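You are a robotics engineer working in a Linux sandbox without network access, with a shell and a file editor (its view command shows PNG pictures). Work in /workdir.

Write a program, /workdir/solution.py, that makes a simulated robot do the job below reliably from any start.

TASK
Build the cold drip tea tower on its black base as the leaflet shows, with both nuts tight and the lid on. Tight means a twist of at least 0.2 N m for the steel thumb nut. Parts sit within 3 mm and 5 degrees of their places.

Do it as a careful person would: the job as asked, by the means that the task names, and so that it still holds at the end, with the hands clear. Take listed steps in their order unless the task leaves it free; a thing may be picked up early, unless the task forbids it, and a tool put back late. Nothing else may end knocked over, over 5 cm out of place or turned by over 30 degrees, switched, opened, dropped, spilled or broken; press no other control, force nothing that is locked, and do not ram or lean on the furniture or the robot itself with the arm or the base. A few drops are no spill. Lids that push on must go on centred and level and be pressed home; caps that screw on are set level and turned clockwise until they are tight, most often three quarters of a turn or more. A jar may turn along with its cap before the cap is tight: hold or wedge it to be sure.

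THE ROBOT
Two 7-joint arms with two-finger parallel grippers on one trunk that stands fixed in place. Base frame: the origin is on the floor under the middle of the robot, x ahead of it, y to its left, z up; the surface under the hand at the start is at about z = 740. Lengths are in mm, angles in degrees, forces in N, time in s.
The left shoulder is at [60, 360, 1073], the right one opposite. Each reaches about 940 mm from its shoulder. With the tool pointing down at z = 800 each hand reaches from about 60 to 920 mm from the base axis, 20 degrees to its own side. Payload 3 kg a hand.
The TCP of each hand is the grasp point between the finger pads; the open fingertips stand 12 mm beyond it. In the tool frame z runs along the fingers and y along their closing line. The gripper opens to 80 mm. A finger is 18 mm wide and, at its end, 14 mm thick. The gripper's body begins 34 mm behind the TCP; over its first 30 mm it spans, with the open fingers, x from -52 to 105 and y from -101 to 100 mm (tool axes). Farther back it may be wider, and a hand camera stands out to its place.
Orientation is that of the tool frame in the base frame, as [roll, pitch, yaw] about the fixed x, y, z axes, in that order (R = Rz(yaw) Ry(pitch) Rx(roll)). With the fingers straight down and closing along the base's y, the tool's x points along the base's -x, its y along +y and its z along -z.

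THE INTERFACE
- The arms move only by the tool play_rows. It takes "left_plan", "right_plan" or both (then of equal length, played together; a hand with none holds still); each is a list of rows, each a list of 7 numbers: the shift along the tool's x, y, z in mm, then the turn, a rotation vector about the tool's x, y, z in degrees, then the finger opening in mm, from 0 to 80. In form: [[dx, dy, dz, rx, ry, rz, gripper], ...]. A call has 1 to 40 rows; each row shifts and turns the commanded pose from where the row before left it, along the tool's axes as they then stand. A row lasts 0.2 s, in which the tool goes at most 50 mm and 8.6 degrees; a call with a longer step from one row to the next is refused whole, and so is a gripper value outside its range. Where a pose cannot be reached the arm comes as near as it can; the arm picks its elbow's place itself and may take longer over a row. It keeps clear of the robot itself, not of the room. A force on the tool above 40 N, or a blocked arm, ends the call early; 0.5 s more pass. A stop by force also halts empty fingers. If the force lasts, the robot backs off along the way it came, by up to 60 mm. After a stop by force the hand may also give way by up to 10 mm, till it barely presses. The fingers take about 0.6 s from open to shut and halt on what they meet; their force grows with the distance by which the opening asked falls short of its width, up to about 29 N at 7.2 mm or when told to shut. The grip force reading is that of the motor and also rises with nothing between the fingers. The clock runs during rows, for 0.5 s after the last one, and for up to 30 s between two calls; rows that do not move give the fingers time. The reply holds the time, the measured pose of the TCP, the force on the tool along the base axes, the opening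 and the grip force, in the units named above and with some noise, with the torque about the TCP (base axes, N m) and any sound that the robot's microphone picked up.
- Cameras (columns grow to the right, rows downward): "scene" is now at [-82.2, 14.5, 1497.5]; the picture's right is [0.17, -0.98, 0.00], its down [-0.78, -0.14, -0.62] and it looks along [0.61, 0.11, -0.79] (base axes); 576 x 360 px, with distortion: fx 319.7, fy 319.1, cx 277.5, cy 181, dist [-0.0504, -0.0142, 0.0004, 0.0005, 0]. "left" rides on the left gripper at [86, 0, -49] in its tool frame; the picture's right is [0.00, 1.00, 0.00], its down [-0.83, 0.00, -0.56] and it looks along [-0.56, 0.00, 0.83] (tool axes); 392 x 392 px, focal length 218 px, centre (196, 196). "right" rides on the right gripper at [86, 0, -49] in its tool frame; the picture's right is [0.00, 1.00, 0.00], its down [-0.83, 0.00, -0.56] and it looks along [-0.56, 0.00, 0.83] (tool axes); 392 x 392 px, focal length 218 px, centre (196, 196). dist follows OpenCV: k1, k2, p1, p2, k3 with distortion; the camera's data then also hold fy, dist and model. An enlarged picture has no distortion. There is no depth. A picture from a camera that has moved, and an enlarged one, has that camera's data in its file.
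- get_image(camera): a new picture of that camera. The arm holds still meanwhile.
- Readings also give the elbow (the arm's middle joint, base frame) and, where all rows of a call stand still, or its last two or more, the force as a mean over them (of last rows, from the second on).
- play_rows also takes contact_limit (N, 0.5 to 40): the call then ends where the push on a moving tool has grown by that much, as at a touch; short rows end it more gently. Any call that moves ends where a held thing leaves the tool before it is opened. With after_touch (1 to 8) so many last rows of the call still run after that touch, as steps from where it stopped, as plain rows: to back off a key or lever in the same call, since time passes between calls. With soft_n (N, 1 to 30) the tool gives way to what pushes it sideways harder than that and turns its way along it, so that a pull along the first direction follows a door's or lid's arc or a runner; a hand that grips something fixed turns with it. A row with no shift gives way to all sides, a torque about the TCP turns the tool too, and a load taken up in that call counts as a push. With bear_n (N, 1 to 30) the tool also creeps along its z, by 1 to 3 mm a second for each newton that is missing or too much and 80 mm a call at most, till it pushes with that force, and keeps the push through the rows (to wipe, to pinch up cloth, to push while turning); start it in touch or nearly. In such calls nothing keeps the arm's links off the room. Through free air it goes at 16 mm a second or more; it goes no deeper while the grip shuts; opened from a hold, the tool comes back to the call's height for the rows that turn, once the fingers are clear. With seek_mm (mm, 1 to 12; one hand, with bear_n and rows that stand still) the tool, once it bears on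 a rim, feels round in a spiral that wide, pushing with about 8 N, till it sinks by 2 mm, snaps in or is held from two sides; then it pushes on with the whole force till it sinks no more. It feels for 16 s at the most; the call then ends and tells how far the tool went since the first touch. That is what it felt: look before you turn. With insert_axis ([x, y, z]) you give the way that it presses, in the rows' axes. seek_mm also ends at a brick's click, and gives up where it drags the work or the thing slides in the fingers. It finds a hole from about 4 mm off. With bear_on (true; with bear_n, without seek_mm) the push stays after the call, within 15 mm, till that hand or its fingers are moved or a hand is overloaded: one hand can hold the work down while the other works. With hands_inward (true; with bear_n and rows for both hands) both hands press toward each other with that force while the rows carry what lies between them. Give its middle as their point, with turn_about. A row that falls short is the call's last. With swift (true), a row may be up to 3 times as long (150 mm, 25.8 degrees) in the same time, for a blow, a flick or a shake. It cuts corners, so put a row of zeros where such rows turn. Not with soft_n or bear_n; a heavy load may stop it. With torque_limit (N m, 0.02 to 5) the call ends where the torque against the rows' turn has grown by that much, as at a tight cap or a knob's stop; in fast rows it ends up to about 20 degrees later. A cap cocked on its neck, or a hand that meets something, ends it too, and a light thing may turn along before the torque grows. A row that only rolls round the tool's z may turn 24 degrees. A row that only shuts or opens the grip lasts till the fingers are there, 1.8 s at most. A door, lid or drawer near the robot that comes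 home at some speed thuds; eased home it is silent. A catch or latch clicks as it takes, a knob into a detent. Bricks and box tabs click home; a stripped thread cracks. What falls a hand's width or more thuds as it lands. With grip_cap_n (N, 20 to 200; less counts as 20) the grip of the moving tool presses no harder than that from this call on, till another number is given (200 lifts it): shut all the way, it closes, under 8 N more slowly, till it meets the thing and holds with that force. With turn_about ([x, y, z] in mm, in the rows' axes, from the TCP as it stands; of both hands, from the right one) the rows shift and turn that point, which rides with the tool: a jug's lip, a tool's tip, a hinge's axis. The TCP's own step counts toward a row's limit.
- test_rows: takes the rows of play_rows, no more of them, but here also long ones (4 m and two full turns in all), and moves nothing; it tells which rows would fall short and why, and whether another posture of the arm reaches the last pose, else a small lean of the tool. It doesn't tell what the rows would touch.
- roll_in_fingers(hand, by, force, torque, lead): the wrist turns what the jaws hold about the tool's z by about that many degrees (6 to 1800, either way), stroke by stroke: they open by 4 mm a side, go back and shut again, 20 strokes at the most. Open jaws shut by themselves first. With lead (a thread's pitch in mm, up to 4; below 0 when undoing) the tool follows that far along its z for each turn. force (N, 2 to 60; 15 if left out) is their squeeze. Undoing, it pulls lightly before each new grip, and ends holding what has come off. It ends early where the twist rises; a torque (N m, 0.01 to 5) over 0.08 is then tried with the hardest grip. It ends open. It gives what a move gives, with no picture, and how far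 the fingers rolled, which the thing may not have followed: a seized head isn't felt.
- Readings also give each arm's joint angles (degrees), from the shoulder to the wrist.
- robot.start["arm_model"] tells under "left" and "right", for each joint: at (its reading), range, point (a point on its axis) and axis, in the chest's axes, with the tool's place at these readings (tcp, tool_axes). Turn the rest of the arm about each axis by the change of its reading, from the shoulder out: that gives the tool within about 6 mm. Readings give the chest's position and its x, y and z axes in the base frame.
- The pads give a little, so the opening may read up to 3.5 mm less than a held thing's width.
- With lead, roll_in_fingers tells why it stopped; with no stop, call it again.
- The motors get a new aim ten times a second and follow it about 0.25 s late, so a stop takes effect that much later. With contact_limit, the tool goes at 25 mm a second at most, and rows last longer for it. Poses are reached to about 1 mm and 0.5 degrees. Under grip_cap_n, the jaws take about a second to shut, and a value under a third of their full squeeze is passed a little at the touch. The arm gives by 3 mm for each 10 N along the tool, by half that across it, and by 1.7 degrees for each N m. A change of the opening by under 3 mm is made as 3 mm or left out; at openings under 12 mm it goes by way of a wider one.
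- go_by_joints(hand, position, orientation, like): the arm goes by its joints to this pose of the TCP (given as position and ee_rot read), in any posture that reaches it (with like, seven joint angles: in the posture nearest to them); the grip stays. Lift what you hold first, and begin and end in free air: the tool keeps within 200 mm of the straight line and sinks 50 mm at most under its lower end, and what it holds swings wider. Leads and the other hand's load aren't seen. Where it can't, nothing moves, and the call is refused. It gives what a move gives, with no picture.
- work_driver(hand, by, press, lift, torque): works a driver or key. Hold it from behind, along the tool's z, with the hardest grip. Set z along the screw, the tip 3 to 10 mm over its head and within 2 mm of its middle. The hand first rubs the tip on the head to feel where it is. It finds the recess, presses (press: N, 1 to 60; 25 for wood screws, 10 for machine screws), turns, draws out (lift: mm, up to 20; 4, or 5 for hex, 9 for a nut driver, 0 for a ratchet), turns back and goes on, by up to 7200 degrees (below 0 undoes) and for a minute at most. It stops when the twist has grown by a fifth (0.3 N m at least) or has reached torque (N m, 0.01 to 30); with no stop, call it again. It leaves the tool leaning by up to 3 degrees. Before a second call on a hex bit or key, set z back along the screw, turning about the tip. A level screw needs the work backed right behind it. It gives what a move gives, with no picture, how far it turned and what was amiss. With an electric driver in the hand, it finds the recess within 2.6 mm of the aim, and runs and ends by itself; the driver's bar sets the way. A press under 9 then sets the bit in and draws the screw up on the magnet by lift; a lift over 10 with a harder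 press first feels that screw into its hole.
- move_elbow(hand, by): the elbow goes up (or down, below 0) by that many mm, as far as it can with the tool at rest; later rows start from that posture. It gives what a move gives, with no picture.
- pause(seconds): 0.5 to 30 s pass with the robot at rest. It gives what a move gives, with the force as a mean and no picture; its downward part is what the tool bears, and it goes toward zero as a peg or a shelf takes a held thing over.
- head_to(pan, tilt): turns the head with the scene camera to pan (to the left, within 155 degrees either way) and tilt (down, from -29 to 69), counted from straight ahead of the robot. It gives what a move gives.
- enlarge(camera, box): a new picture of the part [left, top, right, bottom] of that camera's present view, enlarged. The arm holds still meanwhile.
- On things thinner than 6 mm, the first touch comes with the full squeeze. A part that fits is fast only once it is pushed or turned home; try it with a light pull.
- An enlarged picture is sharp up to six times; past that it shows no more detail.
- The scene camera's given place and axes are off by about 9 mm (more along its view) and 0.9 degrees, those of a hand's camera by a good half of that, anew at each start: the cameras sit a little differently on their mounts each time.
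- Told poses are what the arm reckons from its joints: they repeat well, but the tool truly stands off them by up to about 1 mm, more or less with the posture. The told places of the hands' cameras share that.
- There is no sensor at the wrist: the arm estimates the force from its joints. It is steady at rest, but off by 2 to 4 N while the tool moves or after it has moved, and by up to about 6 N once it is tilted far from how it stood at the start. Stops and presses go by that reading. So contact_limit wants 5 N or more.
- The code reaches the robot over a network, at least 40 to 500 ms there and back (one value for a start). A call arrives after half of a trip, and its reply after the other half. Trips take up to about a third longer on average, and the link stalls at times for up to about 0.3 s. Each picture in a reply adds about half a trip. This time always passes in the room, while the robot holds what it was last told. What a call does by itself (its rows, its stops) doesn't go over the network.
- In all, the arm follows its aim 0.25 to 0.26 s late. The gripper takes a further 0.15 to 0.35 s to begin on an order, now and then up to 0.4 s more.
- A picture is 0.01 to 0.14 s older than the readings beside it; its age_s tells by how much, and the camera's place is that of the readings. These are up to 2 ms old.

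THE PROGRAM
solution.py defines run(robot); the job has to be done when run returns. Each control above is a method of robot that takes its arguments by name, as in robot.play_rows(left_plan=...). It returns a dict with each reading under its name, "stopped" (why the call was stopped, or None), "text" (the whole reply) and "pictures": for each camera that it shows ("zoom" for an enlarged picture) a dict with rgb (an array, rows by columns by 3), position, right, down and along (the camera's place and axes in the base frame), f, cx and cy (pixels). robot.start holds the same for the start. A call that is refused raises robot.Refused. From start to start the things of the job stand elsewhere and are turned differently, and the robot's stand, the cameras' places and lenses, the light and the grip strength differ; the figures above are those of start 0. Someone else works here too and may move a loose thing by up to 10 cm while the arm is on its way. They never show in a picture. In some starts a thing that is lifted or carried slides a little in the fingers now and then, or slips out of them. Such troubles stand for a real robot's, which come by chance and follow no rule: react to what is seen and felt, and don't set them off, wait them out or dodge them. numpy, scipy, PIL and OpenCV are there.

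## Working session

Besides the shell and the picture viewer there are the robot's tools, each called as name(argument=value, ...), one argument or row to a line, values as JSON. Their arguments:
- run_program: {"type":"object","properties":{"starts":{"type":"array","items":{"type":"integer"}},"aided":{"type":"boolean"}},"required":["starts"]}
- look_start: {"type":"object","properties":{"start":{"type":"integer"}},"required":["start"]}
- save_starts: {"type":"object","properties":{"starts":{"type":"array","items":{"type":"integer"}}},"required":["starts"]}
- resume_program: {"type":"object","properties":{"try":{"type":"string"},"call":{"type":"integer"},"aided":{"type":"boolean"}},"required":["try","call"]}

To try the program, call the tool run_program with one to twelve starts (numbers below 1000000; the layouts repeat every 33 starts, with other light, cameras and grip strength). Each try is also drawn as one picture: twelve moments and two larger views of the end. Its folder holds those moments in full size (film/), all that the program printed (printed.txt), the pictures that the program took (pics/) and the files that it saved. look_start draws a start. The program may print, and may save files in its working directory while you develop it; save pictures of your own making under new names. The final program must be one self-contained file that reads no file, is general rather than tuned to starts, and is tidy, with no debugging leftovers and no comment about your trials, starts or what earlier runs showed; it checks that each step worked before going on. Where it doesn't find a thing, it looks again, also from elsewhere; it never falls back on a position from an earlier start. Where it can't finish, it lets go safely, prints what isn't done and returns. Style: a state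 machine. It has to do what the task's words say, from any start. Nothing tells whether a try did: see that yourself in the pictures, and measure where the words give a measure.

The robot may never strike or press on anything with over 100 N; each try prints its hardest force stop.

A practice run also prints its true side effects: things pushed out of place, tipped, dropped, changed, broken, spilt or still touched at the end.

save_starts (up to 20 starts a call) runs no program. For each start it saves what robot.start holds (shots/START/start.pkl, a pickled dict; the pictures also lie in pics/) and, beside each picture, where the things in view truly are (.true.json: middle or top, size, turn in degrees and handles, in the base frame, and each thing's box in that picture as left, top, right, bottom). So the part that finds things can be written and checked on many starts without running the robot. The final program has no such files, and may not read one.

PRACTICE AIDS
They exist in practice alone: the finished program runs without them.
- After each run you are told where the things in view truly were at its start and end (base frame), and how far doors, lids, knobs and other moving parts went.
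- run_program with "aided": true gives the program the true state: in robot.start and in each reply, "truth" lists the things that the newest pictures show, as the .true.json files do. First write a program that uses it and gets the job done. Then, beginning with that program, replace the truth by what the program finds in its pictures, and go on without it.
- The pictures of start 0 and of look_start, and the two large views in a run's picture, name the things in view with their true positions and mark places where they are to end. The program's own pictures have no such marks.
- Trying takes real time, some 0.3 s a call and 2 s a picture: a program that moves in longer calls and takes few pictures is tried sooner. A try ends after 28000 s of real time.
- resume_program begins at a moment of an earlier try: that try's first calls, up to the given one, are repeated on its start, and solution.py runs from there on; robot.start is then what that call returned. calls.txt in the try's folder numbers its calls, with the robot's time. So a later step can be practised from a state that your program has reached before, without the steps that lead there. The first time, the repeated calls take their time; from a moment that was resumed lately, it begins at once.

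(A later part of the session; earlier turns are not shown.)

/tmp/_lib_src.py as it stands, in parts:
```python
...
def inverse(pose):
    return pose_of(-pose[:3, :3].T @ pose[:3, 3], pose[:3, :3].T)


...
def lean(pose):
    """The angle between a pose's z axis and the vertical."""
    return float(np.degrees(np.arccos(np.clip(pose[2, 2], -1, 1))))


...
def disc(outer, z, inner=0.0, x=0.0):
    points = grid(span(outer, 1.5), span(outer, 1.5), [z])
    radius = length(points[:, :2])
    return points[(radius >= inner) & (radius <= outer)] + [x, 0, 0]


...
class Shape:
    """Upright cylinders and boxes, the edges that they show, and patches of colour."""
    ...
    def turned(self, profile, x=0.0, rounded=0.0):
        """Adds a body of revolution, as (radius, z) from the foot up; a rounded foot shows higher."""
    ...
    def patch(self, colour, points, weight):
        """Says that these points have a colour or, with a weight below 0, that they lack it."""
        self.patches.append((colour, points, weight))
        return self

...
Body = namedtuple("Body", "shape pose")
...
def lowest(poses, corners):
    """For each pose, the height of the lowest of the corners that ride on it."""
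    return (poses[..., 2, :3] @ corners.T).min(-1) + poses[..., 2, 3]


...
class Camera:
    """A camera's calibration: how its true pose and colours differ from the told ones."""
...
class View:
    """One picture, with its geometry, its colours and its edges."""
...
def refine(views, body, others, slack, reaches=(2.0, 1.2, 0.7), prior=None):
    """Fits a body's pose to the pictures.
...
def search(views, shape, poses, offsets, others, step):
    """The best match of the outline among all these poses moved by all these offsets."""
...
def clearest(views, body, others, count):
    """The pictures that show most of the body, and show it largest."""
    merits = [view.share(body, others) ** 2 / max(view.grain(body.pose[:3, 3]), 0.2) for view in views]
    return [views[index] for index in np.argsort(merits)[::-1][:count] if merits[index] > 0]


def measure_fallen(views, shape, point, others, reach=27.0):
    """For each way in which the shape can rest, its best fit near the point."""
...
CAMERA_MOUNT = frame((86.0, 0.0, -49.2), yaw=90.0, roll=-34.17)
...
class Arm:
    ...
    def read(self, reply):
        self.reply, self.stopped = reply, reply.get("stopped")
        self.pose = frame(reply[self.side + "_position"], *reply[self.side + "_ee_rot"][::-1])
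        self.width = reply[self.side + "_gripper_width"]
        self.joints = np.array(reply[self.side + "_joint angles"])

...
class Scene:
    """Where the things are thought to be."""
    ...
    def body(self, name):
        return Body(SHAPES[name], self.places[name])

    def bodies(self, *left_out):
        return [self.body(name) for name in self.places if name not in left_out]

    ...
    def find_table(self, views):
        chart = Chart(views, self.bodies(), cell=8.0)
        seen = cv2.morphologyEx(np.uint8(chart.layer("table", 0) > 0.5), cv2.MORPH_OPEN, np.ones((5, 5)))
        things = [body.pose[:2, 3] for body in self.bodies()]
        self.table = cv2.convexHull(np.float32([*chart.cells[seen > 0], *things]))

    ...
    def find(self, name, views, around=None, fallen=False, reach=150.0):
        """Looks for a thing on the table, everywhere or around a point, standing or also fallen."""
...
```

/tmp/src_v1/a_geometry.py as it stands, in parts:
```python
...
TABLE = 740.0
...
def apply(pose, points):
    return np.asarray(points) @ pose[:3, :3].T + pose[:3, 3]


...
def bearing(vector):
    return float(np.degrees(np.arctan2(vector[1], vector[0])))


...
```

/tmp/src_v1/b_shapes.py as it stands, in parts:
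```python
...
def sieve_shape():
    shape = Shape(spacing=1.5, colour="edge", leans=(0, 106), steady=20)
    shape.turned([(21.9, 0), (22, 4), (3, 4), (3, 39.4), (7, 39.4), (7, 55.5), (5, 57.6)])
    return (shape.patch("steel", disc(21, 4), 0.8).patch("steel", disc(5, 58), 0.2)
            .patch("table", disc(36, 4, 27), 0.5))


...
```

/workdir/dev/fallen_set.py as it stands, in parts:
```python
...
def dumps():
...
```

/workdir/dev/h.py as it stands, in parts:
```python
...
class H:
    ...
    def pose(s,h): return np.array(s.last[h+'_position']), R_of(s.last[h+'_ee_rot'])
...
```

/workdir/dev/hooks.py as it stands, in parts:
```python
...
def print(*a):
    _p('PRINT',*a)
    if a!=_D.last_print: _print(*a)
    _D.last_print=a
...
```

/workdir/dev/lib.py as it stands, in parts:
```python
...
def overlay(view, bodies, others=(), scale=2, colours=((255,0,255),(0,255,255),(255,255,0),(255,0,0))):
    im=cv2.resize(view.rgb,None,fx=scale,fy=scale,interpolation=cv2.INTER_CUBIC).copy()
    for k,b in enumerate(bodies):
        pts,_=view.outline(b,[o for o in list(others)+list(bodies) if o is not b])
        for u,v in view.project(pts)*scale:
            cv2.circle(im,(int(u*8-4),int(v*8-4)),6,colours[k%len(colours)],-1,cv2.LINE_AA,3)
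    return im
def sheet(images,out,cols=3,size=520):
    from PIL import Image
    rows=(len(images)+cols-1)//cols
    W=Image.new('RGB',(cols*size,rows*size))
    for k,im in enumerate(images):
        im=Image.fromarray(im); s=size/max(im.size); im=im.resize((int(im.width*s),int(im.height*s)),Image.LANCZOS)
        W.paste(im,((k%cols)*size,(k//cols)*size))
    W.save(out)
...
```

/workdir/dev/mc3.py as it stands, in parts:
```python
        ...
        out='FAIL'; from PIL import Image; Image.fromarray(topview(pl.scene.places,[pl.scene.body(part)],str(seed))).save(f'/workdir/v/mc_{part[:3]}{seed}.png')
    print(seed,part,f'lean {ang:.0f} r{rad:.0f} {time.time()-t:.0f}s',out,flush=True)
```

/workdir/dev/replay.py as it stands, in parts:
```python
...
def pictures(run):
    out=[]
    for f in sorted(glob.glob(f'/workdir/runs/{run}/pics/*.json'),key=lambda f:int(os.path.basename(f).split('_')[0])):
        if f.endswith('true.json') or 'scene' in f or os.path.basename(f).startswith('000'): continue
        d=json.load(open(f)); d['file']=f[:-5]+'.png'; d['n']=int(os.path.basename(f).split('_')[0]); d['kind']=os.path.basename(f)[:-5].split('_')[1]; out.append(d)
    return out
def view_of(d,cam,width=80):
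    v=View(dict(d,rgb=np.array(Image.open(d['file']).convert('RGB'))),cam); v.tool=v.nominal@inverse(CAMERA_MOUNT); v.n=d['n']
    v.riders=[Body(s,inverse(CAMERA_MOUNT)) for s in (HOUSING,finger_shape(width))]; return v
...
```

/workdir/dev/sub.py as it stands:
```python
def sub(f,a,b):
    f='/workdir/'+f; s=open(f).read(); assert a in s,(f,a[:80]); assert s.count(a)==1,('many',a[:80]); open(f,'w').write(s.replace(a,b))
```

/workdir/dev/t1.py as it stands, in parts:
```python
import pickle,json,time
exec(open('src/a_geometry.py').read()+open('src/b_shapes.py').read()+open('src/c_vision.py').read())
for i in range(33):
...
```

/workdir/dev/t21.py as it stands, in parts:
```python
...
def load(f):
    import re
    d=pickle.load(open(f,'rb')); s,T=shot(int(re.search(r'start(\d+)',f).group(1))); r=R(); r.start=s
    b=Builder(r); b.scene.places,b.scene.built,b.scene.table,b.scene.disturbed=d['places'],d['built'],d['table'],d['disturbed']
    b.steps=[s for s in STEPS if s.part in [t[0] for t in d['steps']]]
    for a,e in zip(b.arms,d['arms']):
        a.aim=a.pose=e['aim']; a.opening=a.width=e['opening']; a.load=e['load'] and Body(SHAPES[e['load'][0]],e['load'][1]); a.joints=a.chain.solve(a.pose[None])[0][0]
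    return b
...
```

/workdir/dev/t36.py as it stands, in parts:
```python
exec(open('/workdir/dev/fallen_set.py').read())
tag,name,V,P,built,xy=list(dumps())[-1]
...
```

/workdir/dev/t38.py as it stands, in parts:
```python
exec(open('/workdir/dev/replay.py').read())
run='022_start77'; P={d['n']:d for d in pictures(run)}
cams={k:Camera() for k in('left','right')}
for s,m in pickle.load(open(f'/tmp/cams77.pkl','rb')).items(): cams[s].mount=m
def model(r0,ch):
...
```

View /workdir/v/a.png

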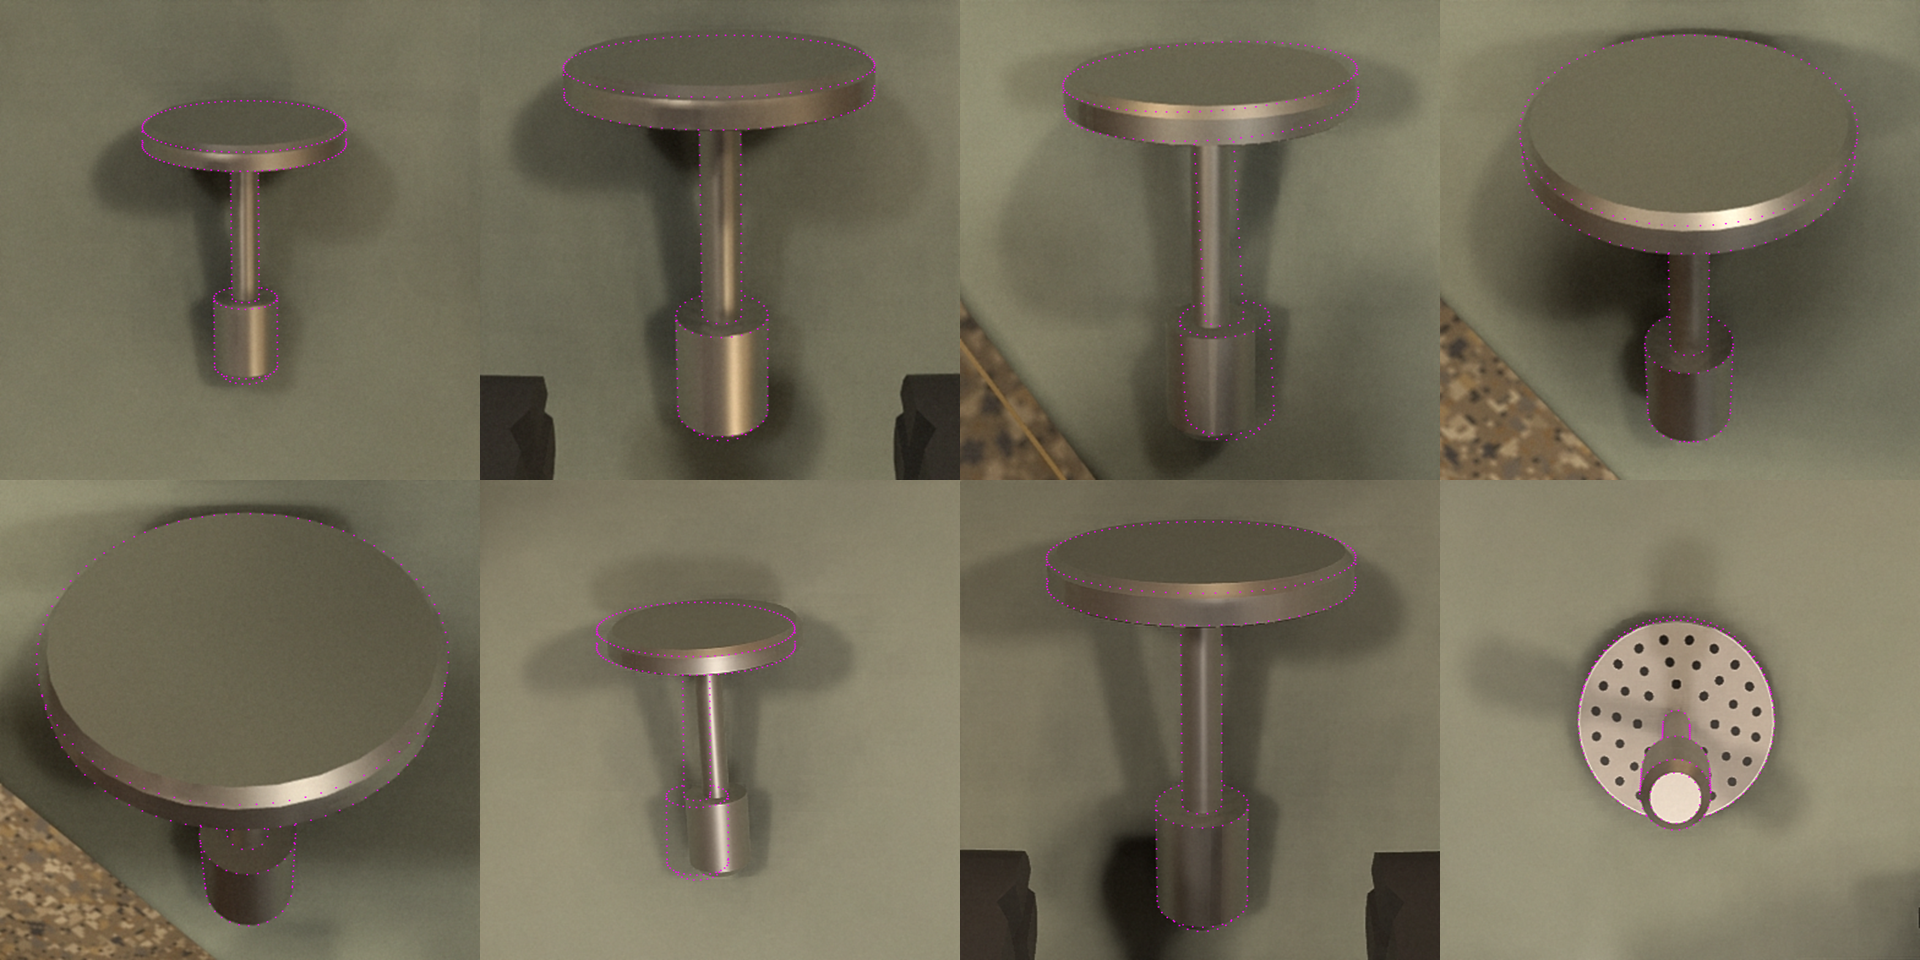

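```bash
cd /workdir && cat > dev/t39.py <<'EOF'
exec(open('/workdir/dev/replay.py').read())
run='022_start77'; P={d['n']:d for d in pictures(run)}
cams={k:Camera() for k in('left','right')}
for s,m in pickle.load(open(f'/tmp/cams77.pkl','rb')).items(): cams[s].mount=m
def model(r0,ch,R=22,T=4,ln=106,K=7):
    shape = Shape(spacing=1.5, colour="edge", leans=(0, ln), steady=20)
    shape.turned([(r0,0),(R,ch),(R,T), (3, T), (3, 39.4), (K, 39.4), (K, 55.5), (5, 57.6)])
    return (shape.patch("steel", disc(21, 4), 0.8).patch("steel", disc(5, 58), 0.2).patch("table", disc(36, 4, 27), 0.5))
C=[]
for n,side,xy in ((527,'right',(346,47)),(532,'right',(346,47)),(594,'right',(723,-246)),(756,'right',(723,-246)),(761,'right',(723,-246)),(786,'left',(493,-108)),(791,'left',(493,-108))):
    v=view_of(P[n],cams[side],40); sh=model(20.5,1.5)
    f=max(measure_fallen([v],sh,np.r_[xy,TABLE],[],6.0),key=lambda f:f.quality); C.append((v,f.pose)); print(n,round(f.quality,2),apply(f.pose,sh.middle),bearing(f.pose[:3,2]))
def score(*a,**k):
    sh=model(*a,**k); return np.array([refine([v],Body(sh,p),[],np.diag([1,1,1,1,1,.01]),(1.5,1,.7)).quality for v,p in C])
for a in ((21.9,.01),(21,1),(20.5,1.5),(20.5,1),(21,1.5),(20,1.5),(20,2)):
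    s=score(*a); print(a,s,s.mean().round(3))
for k in (dict(T=4.5),dict(T=5),dict(R=22.3),dict(R=21.7),dict(K=6.8),dict(K=7.2)):
    s=score(20.5,1.5,**k); print(k,s,s.mean().round(3))
EOF
export OMP_NUM_THREADS=1; python3 dev/t39.py; grep -n "def turned_by" -A6 src/a_geometry.py
```

```text
527 0.62 [346.71  46.38 754.35] 146.1446595192034
532 0.72 [346.71  46.61 755.19] 146.18296619831892
594 0.64 [ 723.35 -245.91  754.39] -37.753665963025924
756 0.79 [ 723.24 -245.6   754.68] -37.739161547995
761 0.84 [ 723.11 -245.64  754.4 ] -37.70335901041891
786 0.66 [ 492.26 -108.28  754.15] 3.4246865468002263
791 0.78 [ 492.48 -107.85  754.96] 3.372563774612895
(21.9, 0.01) [0.51 0.81 0.55 0.88 0.87 0.52 0.61] 0.681
(21, 1) [0.6  0.7  0.67 0.73 0.73 0.66 0.74] 0.688
(20.5, 1.5) [0.63 0.7  0.68 0.78 0.83 0.68 0.76] 0.724
(20.5, 1) [0.65 0.69 0.7  0.81 0.83 0.72 0.77] 0.738
(21, 1.5) [0.62 0.68 0.7  0.79 0.81 0.65 0.73] 0.712
(20, 1.5) [0.63 0.67 0.67 0.78 0.73 0.67 0.77] 0.701
(20, 2) [0.57 0.65 0.61 0.73 0.65 0.6  0.74] 0.649
{'T': 4.5} [0.66 0.75 0.73 0.86 0.85 0.75 0.85] 0.779
{'T': 5} [0.71 0.8  0.79 0.87 0.86 0.78 0.88] 0.812
{'R': 22.3} [0.59 0.63 0.65 0.75 0.78 0.66 0.73] 0.684
{'R': 21.7} [0.62 0.71 0.71 0.76 0.79 0.68 0.77] 0.719
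{'K': 6.8} [0.63 0.68 0.66 0.76 0.83 0.68 0.75] 0.712
{'K': 7.2} [0.61 0.71 0.66 0.79 0.83 0.7  0.75] 0.722
95:def turned_by(pose, yaw):
96-    """The pose turned about the vertical through its origin."""
97-    return pose_of(pose[:3, 3], rotation(yaw * UP) @ pose[:3, :3])
98-
99-
100-def span(reach, step):
101-    count = int(reach / step)
```

```bash
cd /workdir && python3 - <<'EOF'
import json
for t in json.load(open('shots/0/pics/000_scene.true.json'))['things']: print(t['name'],t['size'],t['centre'])
EOF
cat >> dev/t39.py <<'EOF'
def model2(p):
    shape = Shape(spacing=1.5, colour="edge", leans=(0, 106), steady=20)
    r0,ch,R,T,S,z1,K,z2,k2,z3=p
    return shape.turned([(r0,0),(R,ch),(R,T),(S,T),(S,z1),(K,z1),(K,z2),(k2,z3)])
v=view_of(P[853],cams['left'],40); C.append((v,max(measure_fallen([v],model(20.5,1),np.r_[478,-25,TABLE],[],6.0),key=lambda f:f.quality).pose))
v=view_of(P[858],cams['left'],40); C.append((v,max(measure_fallen([v],model(20.5,1),np.r_[478,-25,TABLE],[],6.0),key=lambda f:f.quality).pose))
def sc2(p):
    sh=model2(p); return np.array([refine([v],Body(sh,q),[],np.diag([1,1,1,1,1,.01]),(1.5,1,.7)).quality for v,q in C])
p=np.array([20.6,1.2,22,5,3,39.4,7,55.5,5,57.6]); best=sc2(p).mean()
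for step in (0.4,0.2):
  for it in range(2):
    for i in range(len(p)):
        for s in (step,-step):
            q=p.copy(); q[i]+=s; x=sc2(q).mean()
            if x>best+0.001: p,best=q,x; break
    print(p,sc2(p),best)
for v,q in C:
    f=refine([v],Body(model2(p),q),[],np.diag([1,1,1,2,2,.01]),(1.5,1,.7)); print(lean(f.pose).round(1),lowest(f.pose,model2(p).corners).round(1))
EOF
export OMP_NUM_THREADS=1; python3 dev/t39.py | tail -14
```

```text
tea tower base [180.0, 120.0, 224.0] [459.0, 181.0, 852.0]
amber tea flask [56.0, 56.0, 66.0] [665.0, 319.0, 773.0]
green leaf glass [52.0, 52.0, 76.0] [815.0, 232.0, 778.0]
blue water glass [58.0, 58.0, 92.0] [275.0, 245.0, 786.0]
dark lower shelf [164.0, 58.0, 14.0] [627.0, 156.0, 747.0]
pale upper shelf [164.0, 58.0, 14.0] [800.0, -11.0, 747.0]
leaf sieve [44.0, 44.0, 58.0] [295.0, 127.0, 769.0]
wooden tower lid [59.0, 59.0, 32.0] [513.0, -10.0, 756.0]
steel thumb nut [26.0, 26.0, 16.0] [717.0, 172.0, 748.0]
steel thumb nut [26.0, 26.0, 16.0] [432.0, 52.0, 748.0]
tea tower leaflet [420.0, 193.0, 265.0] [681.0, 489.0, 873.0]
(20.5, 1) [0.65 0.69 0.7  0.81 0.83 0.72 0.77] 0.738
(21, 1.5) [0.62 0.68 0.7  0.79 0.81 0.65 0.73] 0.712
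(20, 1.5) [0.63 0.67 0.67 0.78 0.73 0.67 0.77] 0.701
(20, 2) [0.57 0.65 0.61 0.73 0.65 0.6  0.74] 0.649
{'T': 4.5} [0.66 0.75 0.73 0.86 0.85 0.75 0.85] 0.779
{'T': 5} [0.71 0.8  0.79 0.87 0.86 0.78 0.88] 0.812
{'R': 22.3} [0.59 0.63 0.65 0.75 0.78 0.66 0.73] 0.684
{'R': 21.7} [0.62 0.71 0.71 0.76 0.79 0.68 0.77] 0.719
{'K': 6.8} [0.63 0.68 0.66 0.76 0.83 0.68 0.75] 0.712
{'K': 7.2} [0.61 0.71 0.66 0.79 0.83 0.7  0.75] 0.722
[20.6  1.6 21.6  5.4  3.  39.8  7.  55.5  5.  57.6] [0.72 0.81 0.83 0.88 0.85 0.77 0.89 0.89 0.92] 0.8412713876925105
[20.6  1.6 21.6  5.4  3.  39.8  7.  55.5  5.  57.6] [0.72 0.81 0.83 0.88 0.85 0.77 0.89 0.89 0.92] 0.8412713876925105
[20.6  1.8 21.6  5.4  3.  39.8  7.  55.5  5.  57.4] [0.73 0.81 0.83 0.88 0.86 0.8  0.88 0.9  0.93] 0.846311047883185
[20.6  1.8 21.6  5.4  3.  39.8  7.  55.5  5.  57.4] [0.73 0.81 0.83 0.88 0.86 0.8  0.88 0.9  0.93] 0.846311047883185Traceback (most recent call last):
  File "/workdir/dev/t39.py", line 36, in <module>
    f=refine([v],Body(model2(p),q),[],np.diag([1,1,1,2,2,.01]),(1.5,1,.7)); print(lean(f.pose).round(1),lowest(f.pose,model2(p).corners).round(1))
                                                                                  ^^^^^^^^^^^^^^^^^^
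AttributeError: 'float' object has no attribute 'round'
```

```bash
cd /workdir && cat > /tmp/e1.py <<'EOF'
exec(open('/workdir/dev/sub.py').read())
sub('src/b_shapes.py','''    shape.turned([(21.9, 0), (22, 4), (3, 4), (3, 39.4), (7, 39.4), (7, 55.5), (5, 57.6)])
    return (shape.patch("steel", disc(21, 4), 0.8).patch("steel", disc(5, 58), 0.2)
            .patch("table", disc(36, 4, 27), 0.5))''','''    shape.turned([(20.6, 0), (21.8, 1.5), (21.8, 5.2), (3, 5.2), (3, 39.8), (7, 39.8), (7, 55.6), (5, 57.6)])
    return (shape.patch("steel", disc(21, 5.2), 0.8).patch("steel", disc(5, 58), 0.2)
            .patch("table", disc(36, 5.2, 27), 0.5))''')
EOF
python3 /tmp/e1.py; cat > dev/t40.py <<'EOF'
exec(open('/workdir/dev/fallen_set.py').read())
for i,(tag,name,V,P,built,xy) in enumerate(dumps()):
    if i%2!=int(sys.argv[1]): continue
    sc=Scene(); sc.places,sc.built=P,built; sc.find_table(V); t=time.time()
    ok=sc.find(name,V,fallen=True)
    if ok:
        b=sc.body(name); mid=apply(b.pose,b.shape.middle)[:2]; print(tag,name,len(V),'found',mid.round(),'true',xy,f'L{lean(b.pose):.0f}',f'{time.time()-t:.0f}s',flush=True)
    else: print(tag,name,len(V),'NOT FOUND',xy,flush=True)
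EOF
export OMP_NUM_THREADS=1; python3 dev/t40.py 0 > /tmp/a0.txt 2>&1 & python3 dev/t40.py 1 > /tmp/a1.txt 2>&1; wait; cat /tmp/a0.txt /tmp/a1.txt | sort
```

```text
start33/d055 sieve 8 found [229. 165.] true [274. 133.] L106 8s
start33/d061 sieve 8 found [229. 165.] true [274. 133.] L106 4s
start34/d135 second nut 8 found [ 818. -125.] true [ 821. -119.] L47 8s
start34/d141 second nut 8 found [ 818. -125.] true [ 821. -119.] L47 8s
start37/d136 first nut 8 found [502.  33.] true [502.  33.] L180 12s
start40/d111 second nut 8 found [562. 237.] true [577. 242.] L90 6s
start40/d118 second nut 8 found [565. 232.] true [577. 242.] L47 14s
start51/d045 sieve 16 found [790. 129.] true [790.7  127.88] L106 8s
start51/d058 sieve 16 found [ 598. -103.] true [ 598. -103.] L106 7s
start51/d064 sieve 24 found [ 598. -103.] true [ 598. -103.] L106 9s
start51/d069 sieve 32 found [ 597. -103.] true [ 598. -103.] L106 12s
start51/d075 sieve 40 found [ 598. -103.] true [ 598. -103.] L106 13s
start70/d059 sieve 16 found [ 663. -110.] true [ 663.57 -111.26] L106 13s
start70/d071 sieve 16 found [641.  17.] true [641.71  17.7 ] L106 9s
start77/1002-1035 second nut 16 found [666. -99.] true None L180 19s
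start77/1094-1130 second nut 16 found [ 334. -253.] true None L0 16s
start77/260-295 sieve 16 found [347.  46.] true [358.  44.] L106 11s
start77/260-365 sieve 40 found [346.  45.] true [358.  44.] L106 18s
start77/372-475 sieve 40 found [346.  46.] true [358.  44.] L106 18s
start77/550-585 sieve 16 found [ 723. -246.] true None L106 12s
start77/602-705 sieve 40 found [ 723. -246.] true None L106 18s
start77/815-840 sieve 12 found [479. -24.] true None L0 10s
start79/394-495 sieve 40 found [440. 221.] true [441. 225.] L106 11s
```

```bash
cd /workdir && grep -n "20.6, 0" src/b_shapes.py && cat > dev/t41.py <<'EOF'
exec(open('/workdir/dev/fallen_set.py').read())
tag,name,V,P,built,xy=next(dumps())
sc=Scene(); sc.places,sc.built=P,built; sc.find_table(V); sc.find(name,V,fallen=True); b=sc.body(name); others=sc.bodies(name)
ims=[]
for v in clearest(V,b,others,3): ims.append(overlay(v,[b],others))
sheet(ims,'/workdir/v/a.png',3,640)
EOF
export OMP_NUM_THREADS=1; python3 dev/t41.py; grep -n "sieve" runs/014_start33/log.txt | sed -n '1,60p' | cut -c1-220 | tail -32
```

```text
233:    shape.turned([(20.6, 0), (21.8, 1.5), (21.8, 5.2), (3, 5.2), (3, 39.8), (7, 39.8), (7, 55.6), (5, 57.6)])
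371:[ 457.0 c239] STATE survey sieve cpu 33 pics 61
385:[ 476.3 c255]   accept find sieve True q [0.53 0.37 0.26 0.23] col 0.16 [251.87 149.62 761.07] yaw -33.74 lean 106.00 moved  | truth-est [ 0.15 -1.   -0.13] yaw -118.0 tilt 109
387:[ 476.3 c255] STATE choose sieve cpu 40 pics 69
388:[ 476.3 c255] PRINT choose, sieve: neither hand can get at the part
389:[ 476.3 c255] STATE recover sieve cpu 40 pics 69
391:[ 486.9 c256] STATE survey sieve cpu 40 pics 69
405:[ 506.6 c272]   accept find sieve True q [0.48 0.28 0.25 0.25] col 0.16 [251.35 149.49 761.45] yaw -33.92 lean 106.00 moved  | truth-est [ 0.62 -0.94 -0.51] yaw -118.0 tilt 109
407:[ 506.6 c272] STATE choose sieve cpu 47 pics 77
408:[ 506.6 c272] PRINT choose, sieve: neither hand can get at the part
409:[ 506.6 c272] STATE recover sieve cpu 48 pics 77
411:[ 517.3 c273] STATE survey sieve cpu 48 pics 77
425:[ 537.0 c289]   accept find sieve True q [0.49 0.36 0.27 0.27] col 0.17 [251.2  150.11 762.17] yaw -35.22 lean 106.00 moved  | truth-est [ 0.41 -2.08 -1.23] yaw -118.0 tilt 109
427:[ 537.0 c289] STATE choose sieve cpu 56 pics 85
428:[ 537.0 c289] PRINT choose, sieve: neither hand can get at the part
429:[ 537.0 c289] STATE recover sieve cpu 57 pics 85
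431:[ 548.6 c290] STATE survey sieve cpu 57 pics 85
445:[ 566.6 c306]   accept find sieve True q [0.49 0.34 0.27 0.27] col 0.16 [251.1  149.22 761.8 ] yaw -35.89 lean 106.00 moved  | truth-est [ 0.32 -1.45 -0.86] yaw -118.0 tilt 109
447:[ 566.6 c306] STATE choose sieve cpu 63 pics 93
448:[ 566.6 c306] PRINT choose, sieve: neither hand can get at the part
449:[ 566.6 c306] STATE recover sieve cpu 64 pics 93
451:[ 576.8 c307] STATE survey sieve cpu 64 pics 93
465:[ 597.3 c323]   accept find sieve True q [0.58 0.32 0.29 0.29] col 0.17 [251.97 149.81 761.1 ] yaw -33.51 lean 106.00 moved  | truth-est [ 0.12 -1.1  -0.16] yaw -118.0 tilt 109
467:[ 597.3 c323] STATE choose sieve cpu 72 pics 101
468:[ 597.3 c323] PRINT choose, sieve: neither hand can get at the part
469:[ 597.3 c323] STATE recover sieve cpu 73 pics 101
471:[ 609.1 c324] STATE survey sieve cpu 73 pics 101
485:[ 630.0 c340]   accept find sieve True q [0.56 0.35 0.27 0.26] col 0.15 [251.23 149.1  761.14] yaw -34.15 lean 106.00 moved  | truth-est [ 0.68 -0.64 -0.2 ] yaw -118.0 tilt 109
487:[ 630.0 c340] STATE choose sieve cpu 80 pics 109
488:[ 630.0 c340] PRINT choose, sieve: neither hand can get at the part
489:[ 630.0 c340] STATE abandon sieve cpu 81 pics 109
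490:[ 630.0 c340] STATE finish sieve cpu 81 pics 109
494:[ 644.8 c342] PRINT Not done; these are not in the tower: sieve, pale shelf, first nut, second nut, blue glass, lid.
```

View /workdir/v/a.png

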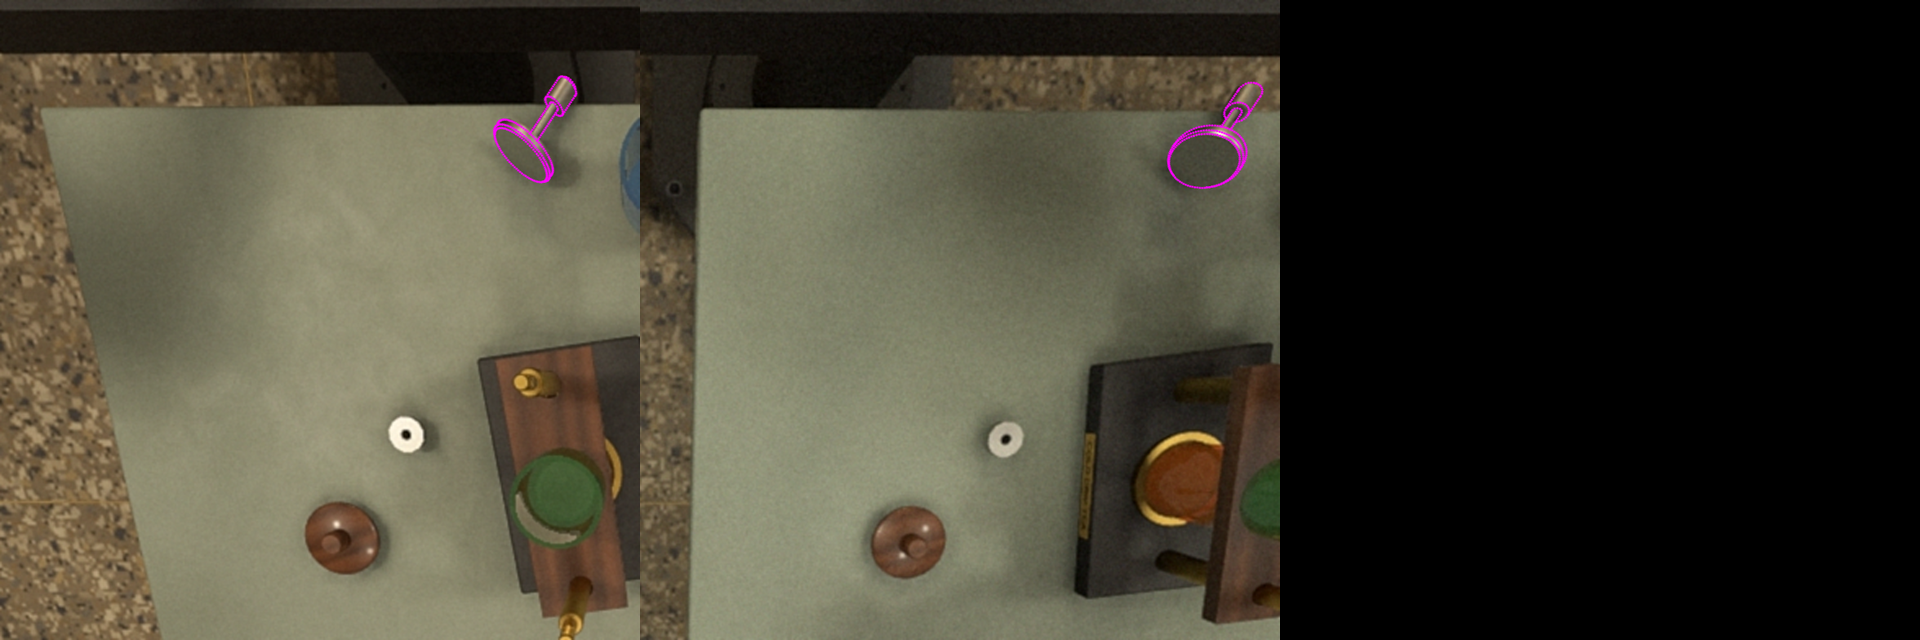

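```bash
cd /workdir && ls runs/022_start75 && wc -l runs/022_start75/calls.txt && grep -n "roll_in" runs/022_start75/calls.txt | cut -c1-200; sed -n 1,3p runs/022_start75/calls.txt | cut -c1-300; python3 - <<'EOF'
exec(open('/workdir/dev/replay.py').read())
for d in pictures('022_start75'):
    tool=View(dict(d,rgb=np.zeros((4,4,3))),Camera()).told@inverse(CAMERA_MOUNT)
    if 290<d['n']<470: print(d['n'],d['kind'],round(d['f']),tool[:3,3].round(1),round(180-lean(tool),1))
EOF
```

```text
calls.txt
film
film.png
pics
printed.txt
solution.py
541 runs/022_start75/calls.txt
413:413 721.6 s roll_in_fingers
414:414 782.6 s roll_in_fingers
415:415 814.2 s roll_in_fingers
455:455 934.2 s roll_in_fingers
456:456 994.3 s roll_in_fingers
457:457 1038.5 s roll_in_fingers
1 1.6 s play_rows
2 2.7 s play_rows
3 4.1 s go_by_joints
291 zoom 1297 [ 473.9 -162.6 1049.9] 0.1
292 left 218 [ 473.8 -162.6 1049.8] 0.1
296 zoom 873 [ 475.  -162.3  829.1] 0.1
298 zoom 658 [ 474.8 -162.   795.1] 0.1
308 left 218 [ 439.8   -4.9 1044.3] 0.0
311 zoom 653 [439.8  -3.9 975.1] 0.1
319 zoom 296 [439.7  -4.4 996.8] 0.1
320 zoom 1156 [439.7  -4.4 996.7] 0.1
331 zoom 386 [ 752.5 -107.7  853.7] 0.2
332 right 218 [ 752.5 -107.7  854.1] 0.1
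335 zoom 295 [ 752.3 -107.6  788.9] 0.1
337 zoom 247 [ 752.9 -107.7  754.9] 0.1
345 right 218 [ 433.1  -80.4 1002.8] 0.2
348 right 218 [437.   -4.5 985.1] 0.3
359 zoom 282 [436.7  -4.8 999. ] 0.3
360 zoom 315 [436.7  -4.8 998.9] 0.3
371 zoom 1297 [ 358.3 -212.7  854.1] 0.3
372 left 218 [ 358.3 -212.7  854.2] 0.3
375 zoom 1297 [ 359.4 -211.9  789.6] 0.3
379 zoom 1297 [ 360.6 -211.8  755. ] 0.3
385 left 218 [ 375.4   -0.2 1002.8] 0.1
388 zoom 892 [377.1   0.7 985.9] 0.1
392 zoom 892 [377.    0.7 985.5] 0.5
397 zoom 882 [376.5   1.  985.9] 0.1
402 zoom 864 [377.9   0.5 985.9] 0.3
407 zoom 882 [376.2   1.4 985.4] 0.3
414 zoom 882 [376.1   0.  986.1] 0.2
420 zoom 901 [375.    0.8 986.1] 0.1
425 zoom 856 [376.8   2.3 985.9] 0.2
432 left 218 [ 375.3   -2.1 1003.3] 0.4
435 zoom 892 [375.4  -1.2 986.1] 0.4
440 zoom 873 [375.8  -1.6 986. ] 0.1
446 zoom 873 [376.3  -1.5 985.5] 0.1
452 zoom 864 [376.7  -1.1 985.5] 0.1
465 zoom 329 [ 372.8   -0.6 1011.4] 0.5
466 zoom 1297 [ 372.8   -0.6 1011.3] 0.5
469 zoom 1297 [ 317.4 -130.9 1010.4] 0.2
```

```bash
cd /workdir && python3 - <<'EOF'
exec(open('/workdir/dev/replay.py').read())
P={d['n']:d for d in pictures('022_start75')}; ims=[]
for n in (385,388,392,397,402,407,414,420,425,432,435,440,446,452,465,466):
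    im=np.array(Image.open(P[n]['file']).convert('RGB')); cv2.putText(im,str(n),(5,20),0,.6,(255,255,0),2); ims.append(im)
sheet(ims,'/workdir/v/a.png',4,470)
EOF
```

```text
(no output)
```

View /workdir/v/a.png

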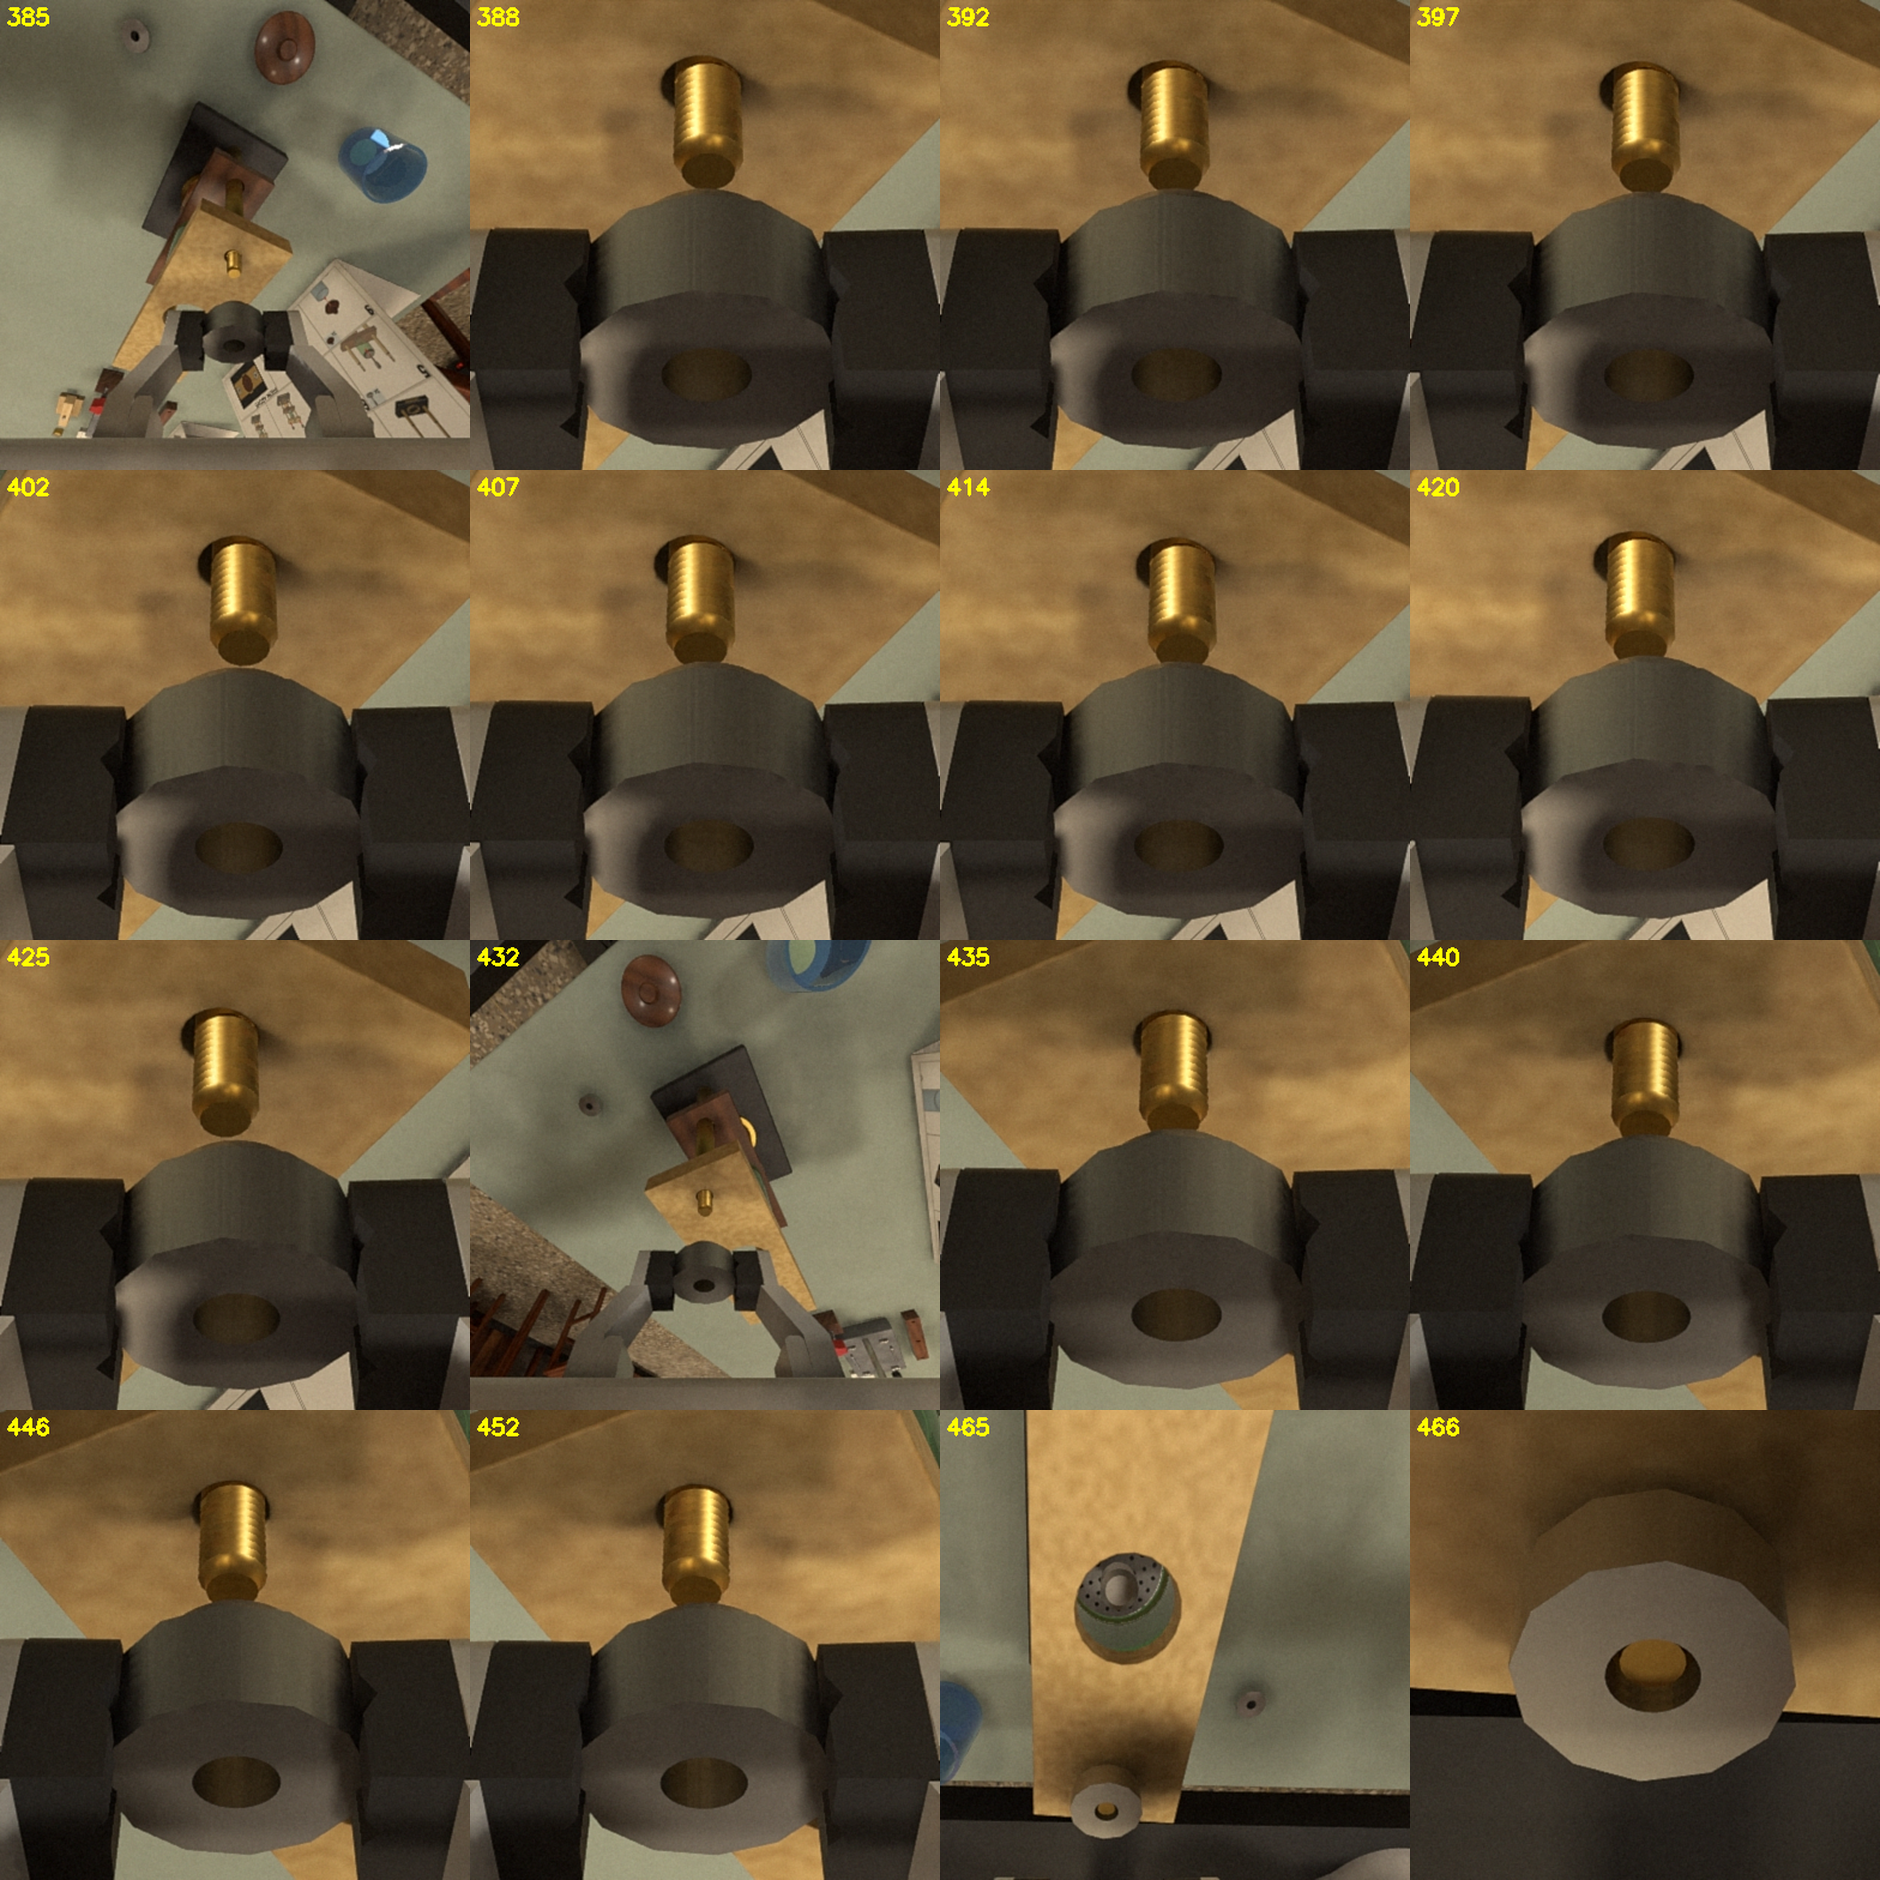

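```bash
cd /workdir && python3 - <<'EOF'
import glob,re
for f in sorted(glob.glob('runs/0[12]*/log.txt')):
    L=open(f).read().split('\n'); out=[]; st=''
    for l in L:
        m=re.search(r'STATE (\w+) (.*?) cpu',l)
        if m: st=m.groups()
        if st and st[0]=='insert' and 'nut' in st[1] and '  lower' in l:
            out.append(st[1][0]+re.search(r'foot (\S+)',l).group(1)[1:])
    if out and f>'runs/016': print(f[5:-8],*out)
EOF
```

```text
016_start40 f18.5
017_start42 f18.0 s17.9
017_start43 f17.6 s17.5
017_start44 f17.9 s18.0
017_start45 f17.8 s17.5
020_start47 f17.9 s18.2
020_start48 f18.7 s18.6
020_start49 f18.3 s18.0
020_start50 f17.8 s18.0
020_start52 f18.1 s24.5 s18.0
020_start53 f24.1 f24.7 f23.7 f18.2 s17.8
020_start55 f18.0 s17.9
020_start56 f18.1 s18.1
020_start57 f17.7 s17.6
020_start58 f17.9 s17.8
021_start59 f18.1 s24.4 s18.0
021_start60 f17.7 s23.6 s17.6
021_start61 f18.2 s17.7
021_start62 f17.9 s18.1
021_start63 f18.0 s24.2 s23.8 s24.3 s24.5 s18.0
021_start64 f18.1 s17.9
021_start65 f17.5 s18.2
021_start66 f18.3 s18.0
021_start67 f17.7 s17.8
021_start68 f17.8 s17.9
021_start69 f17.8 s17.7
021_start70 f18.2 s23.8 s18.0
```

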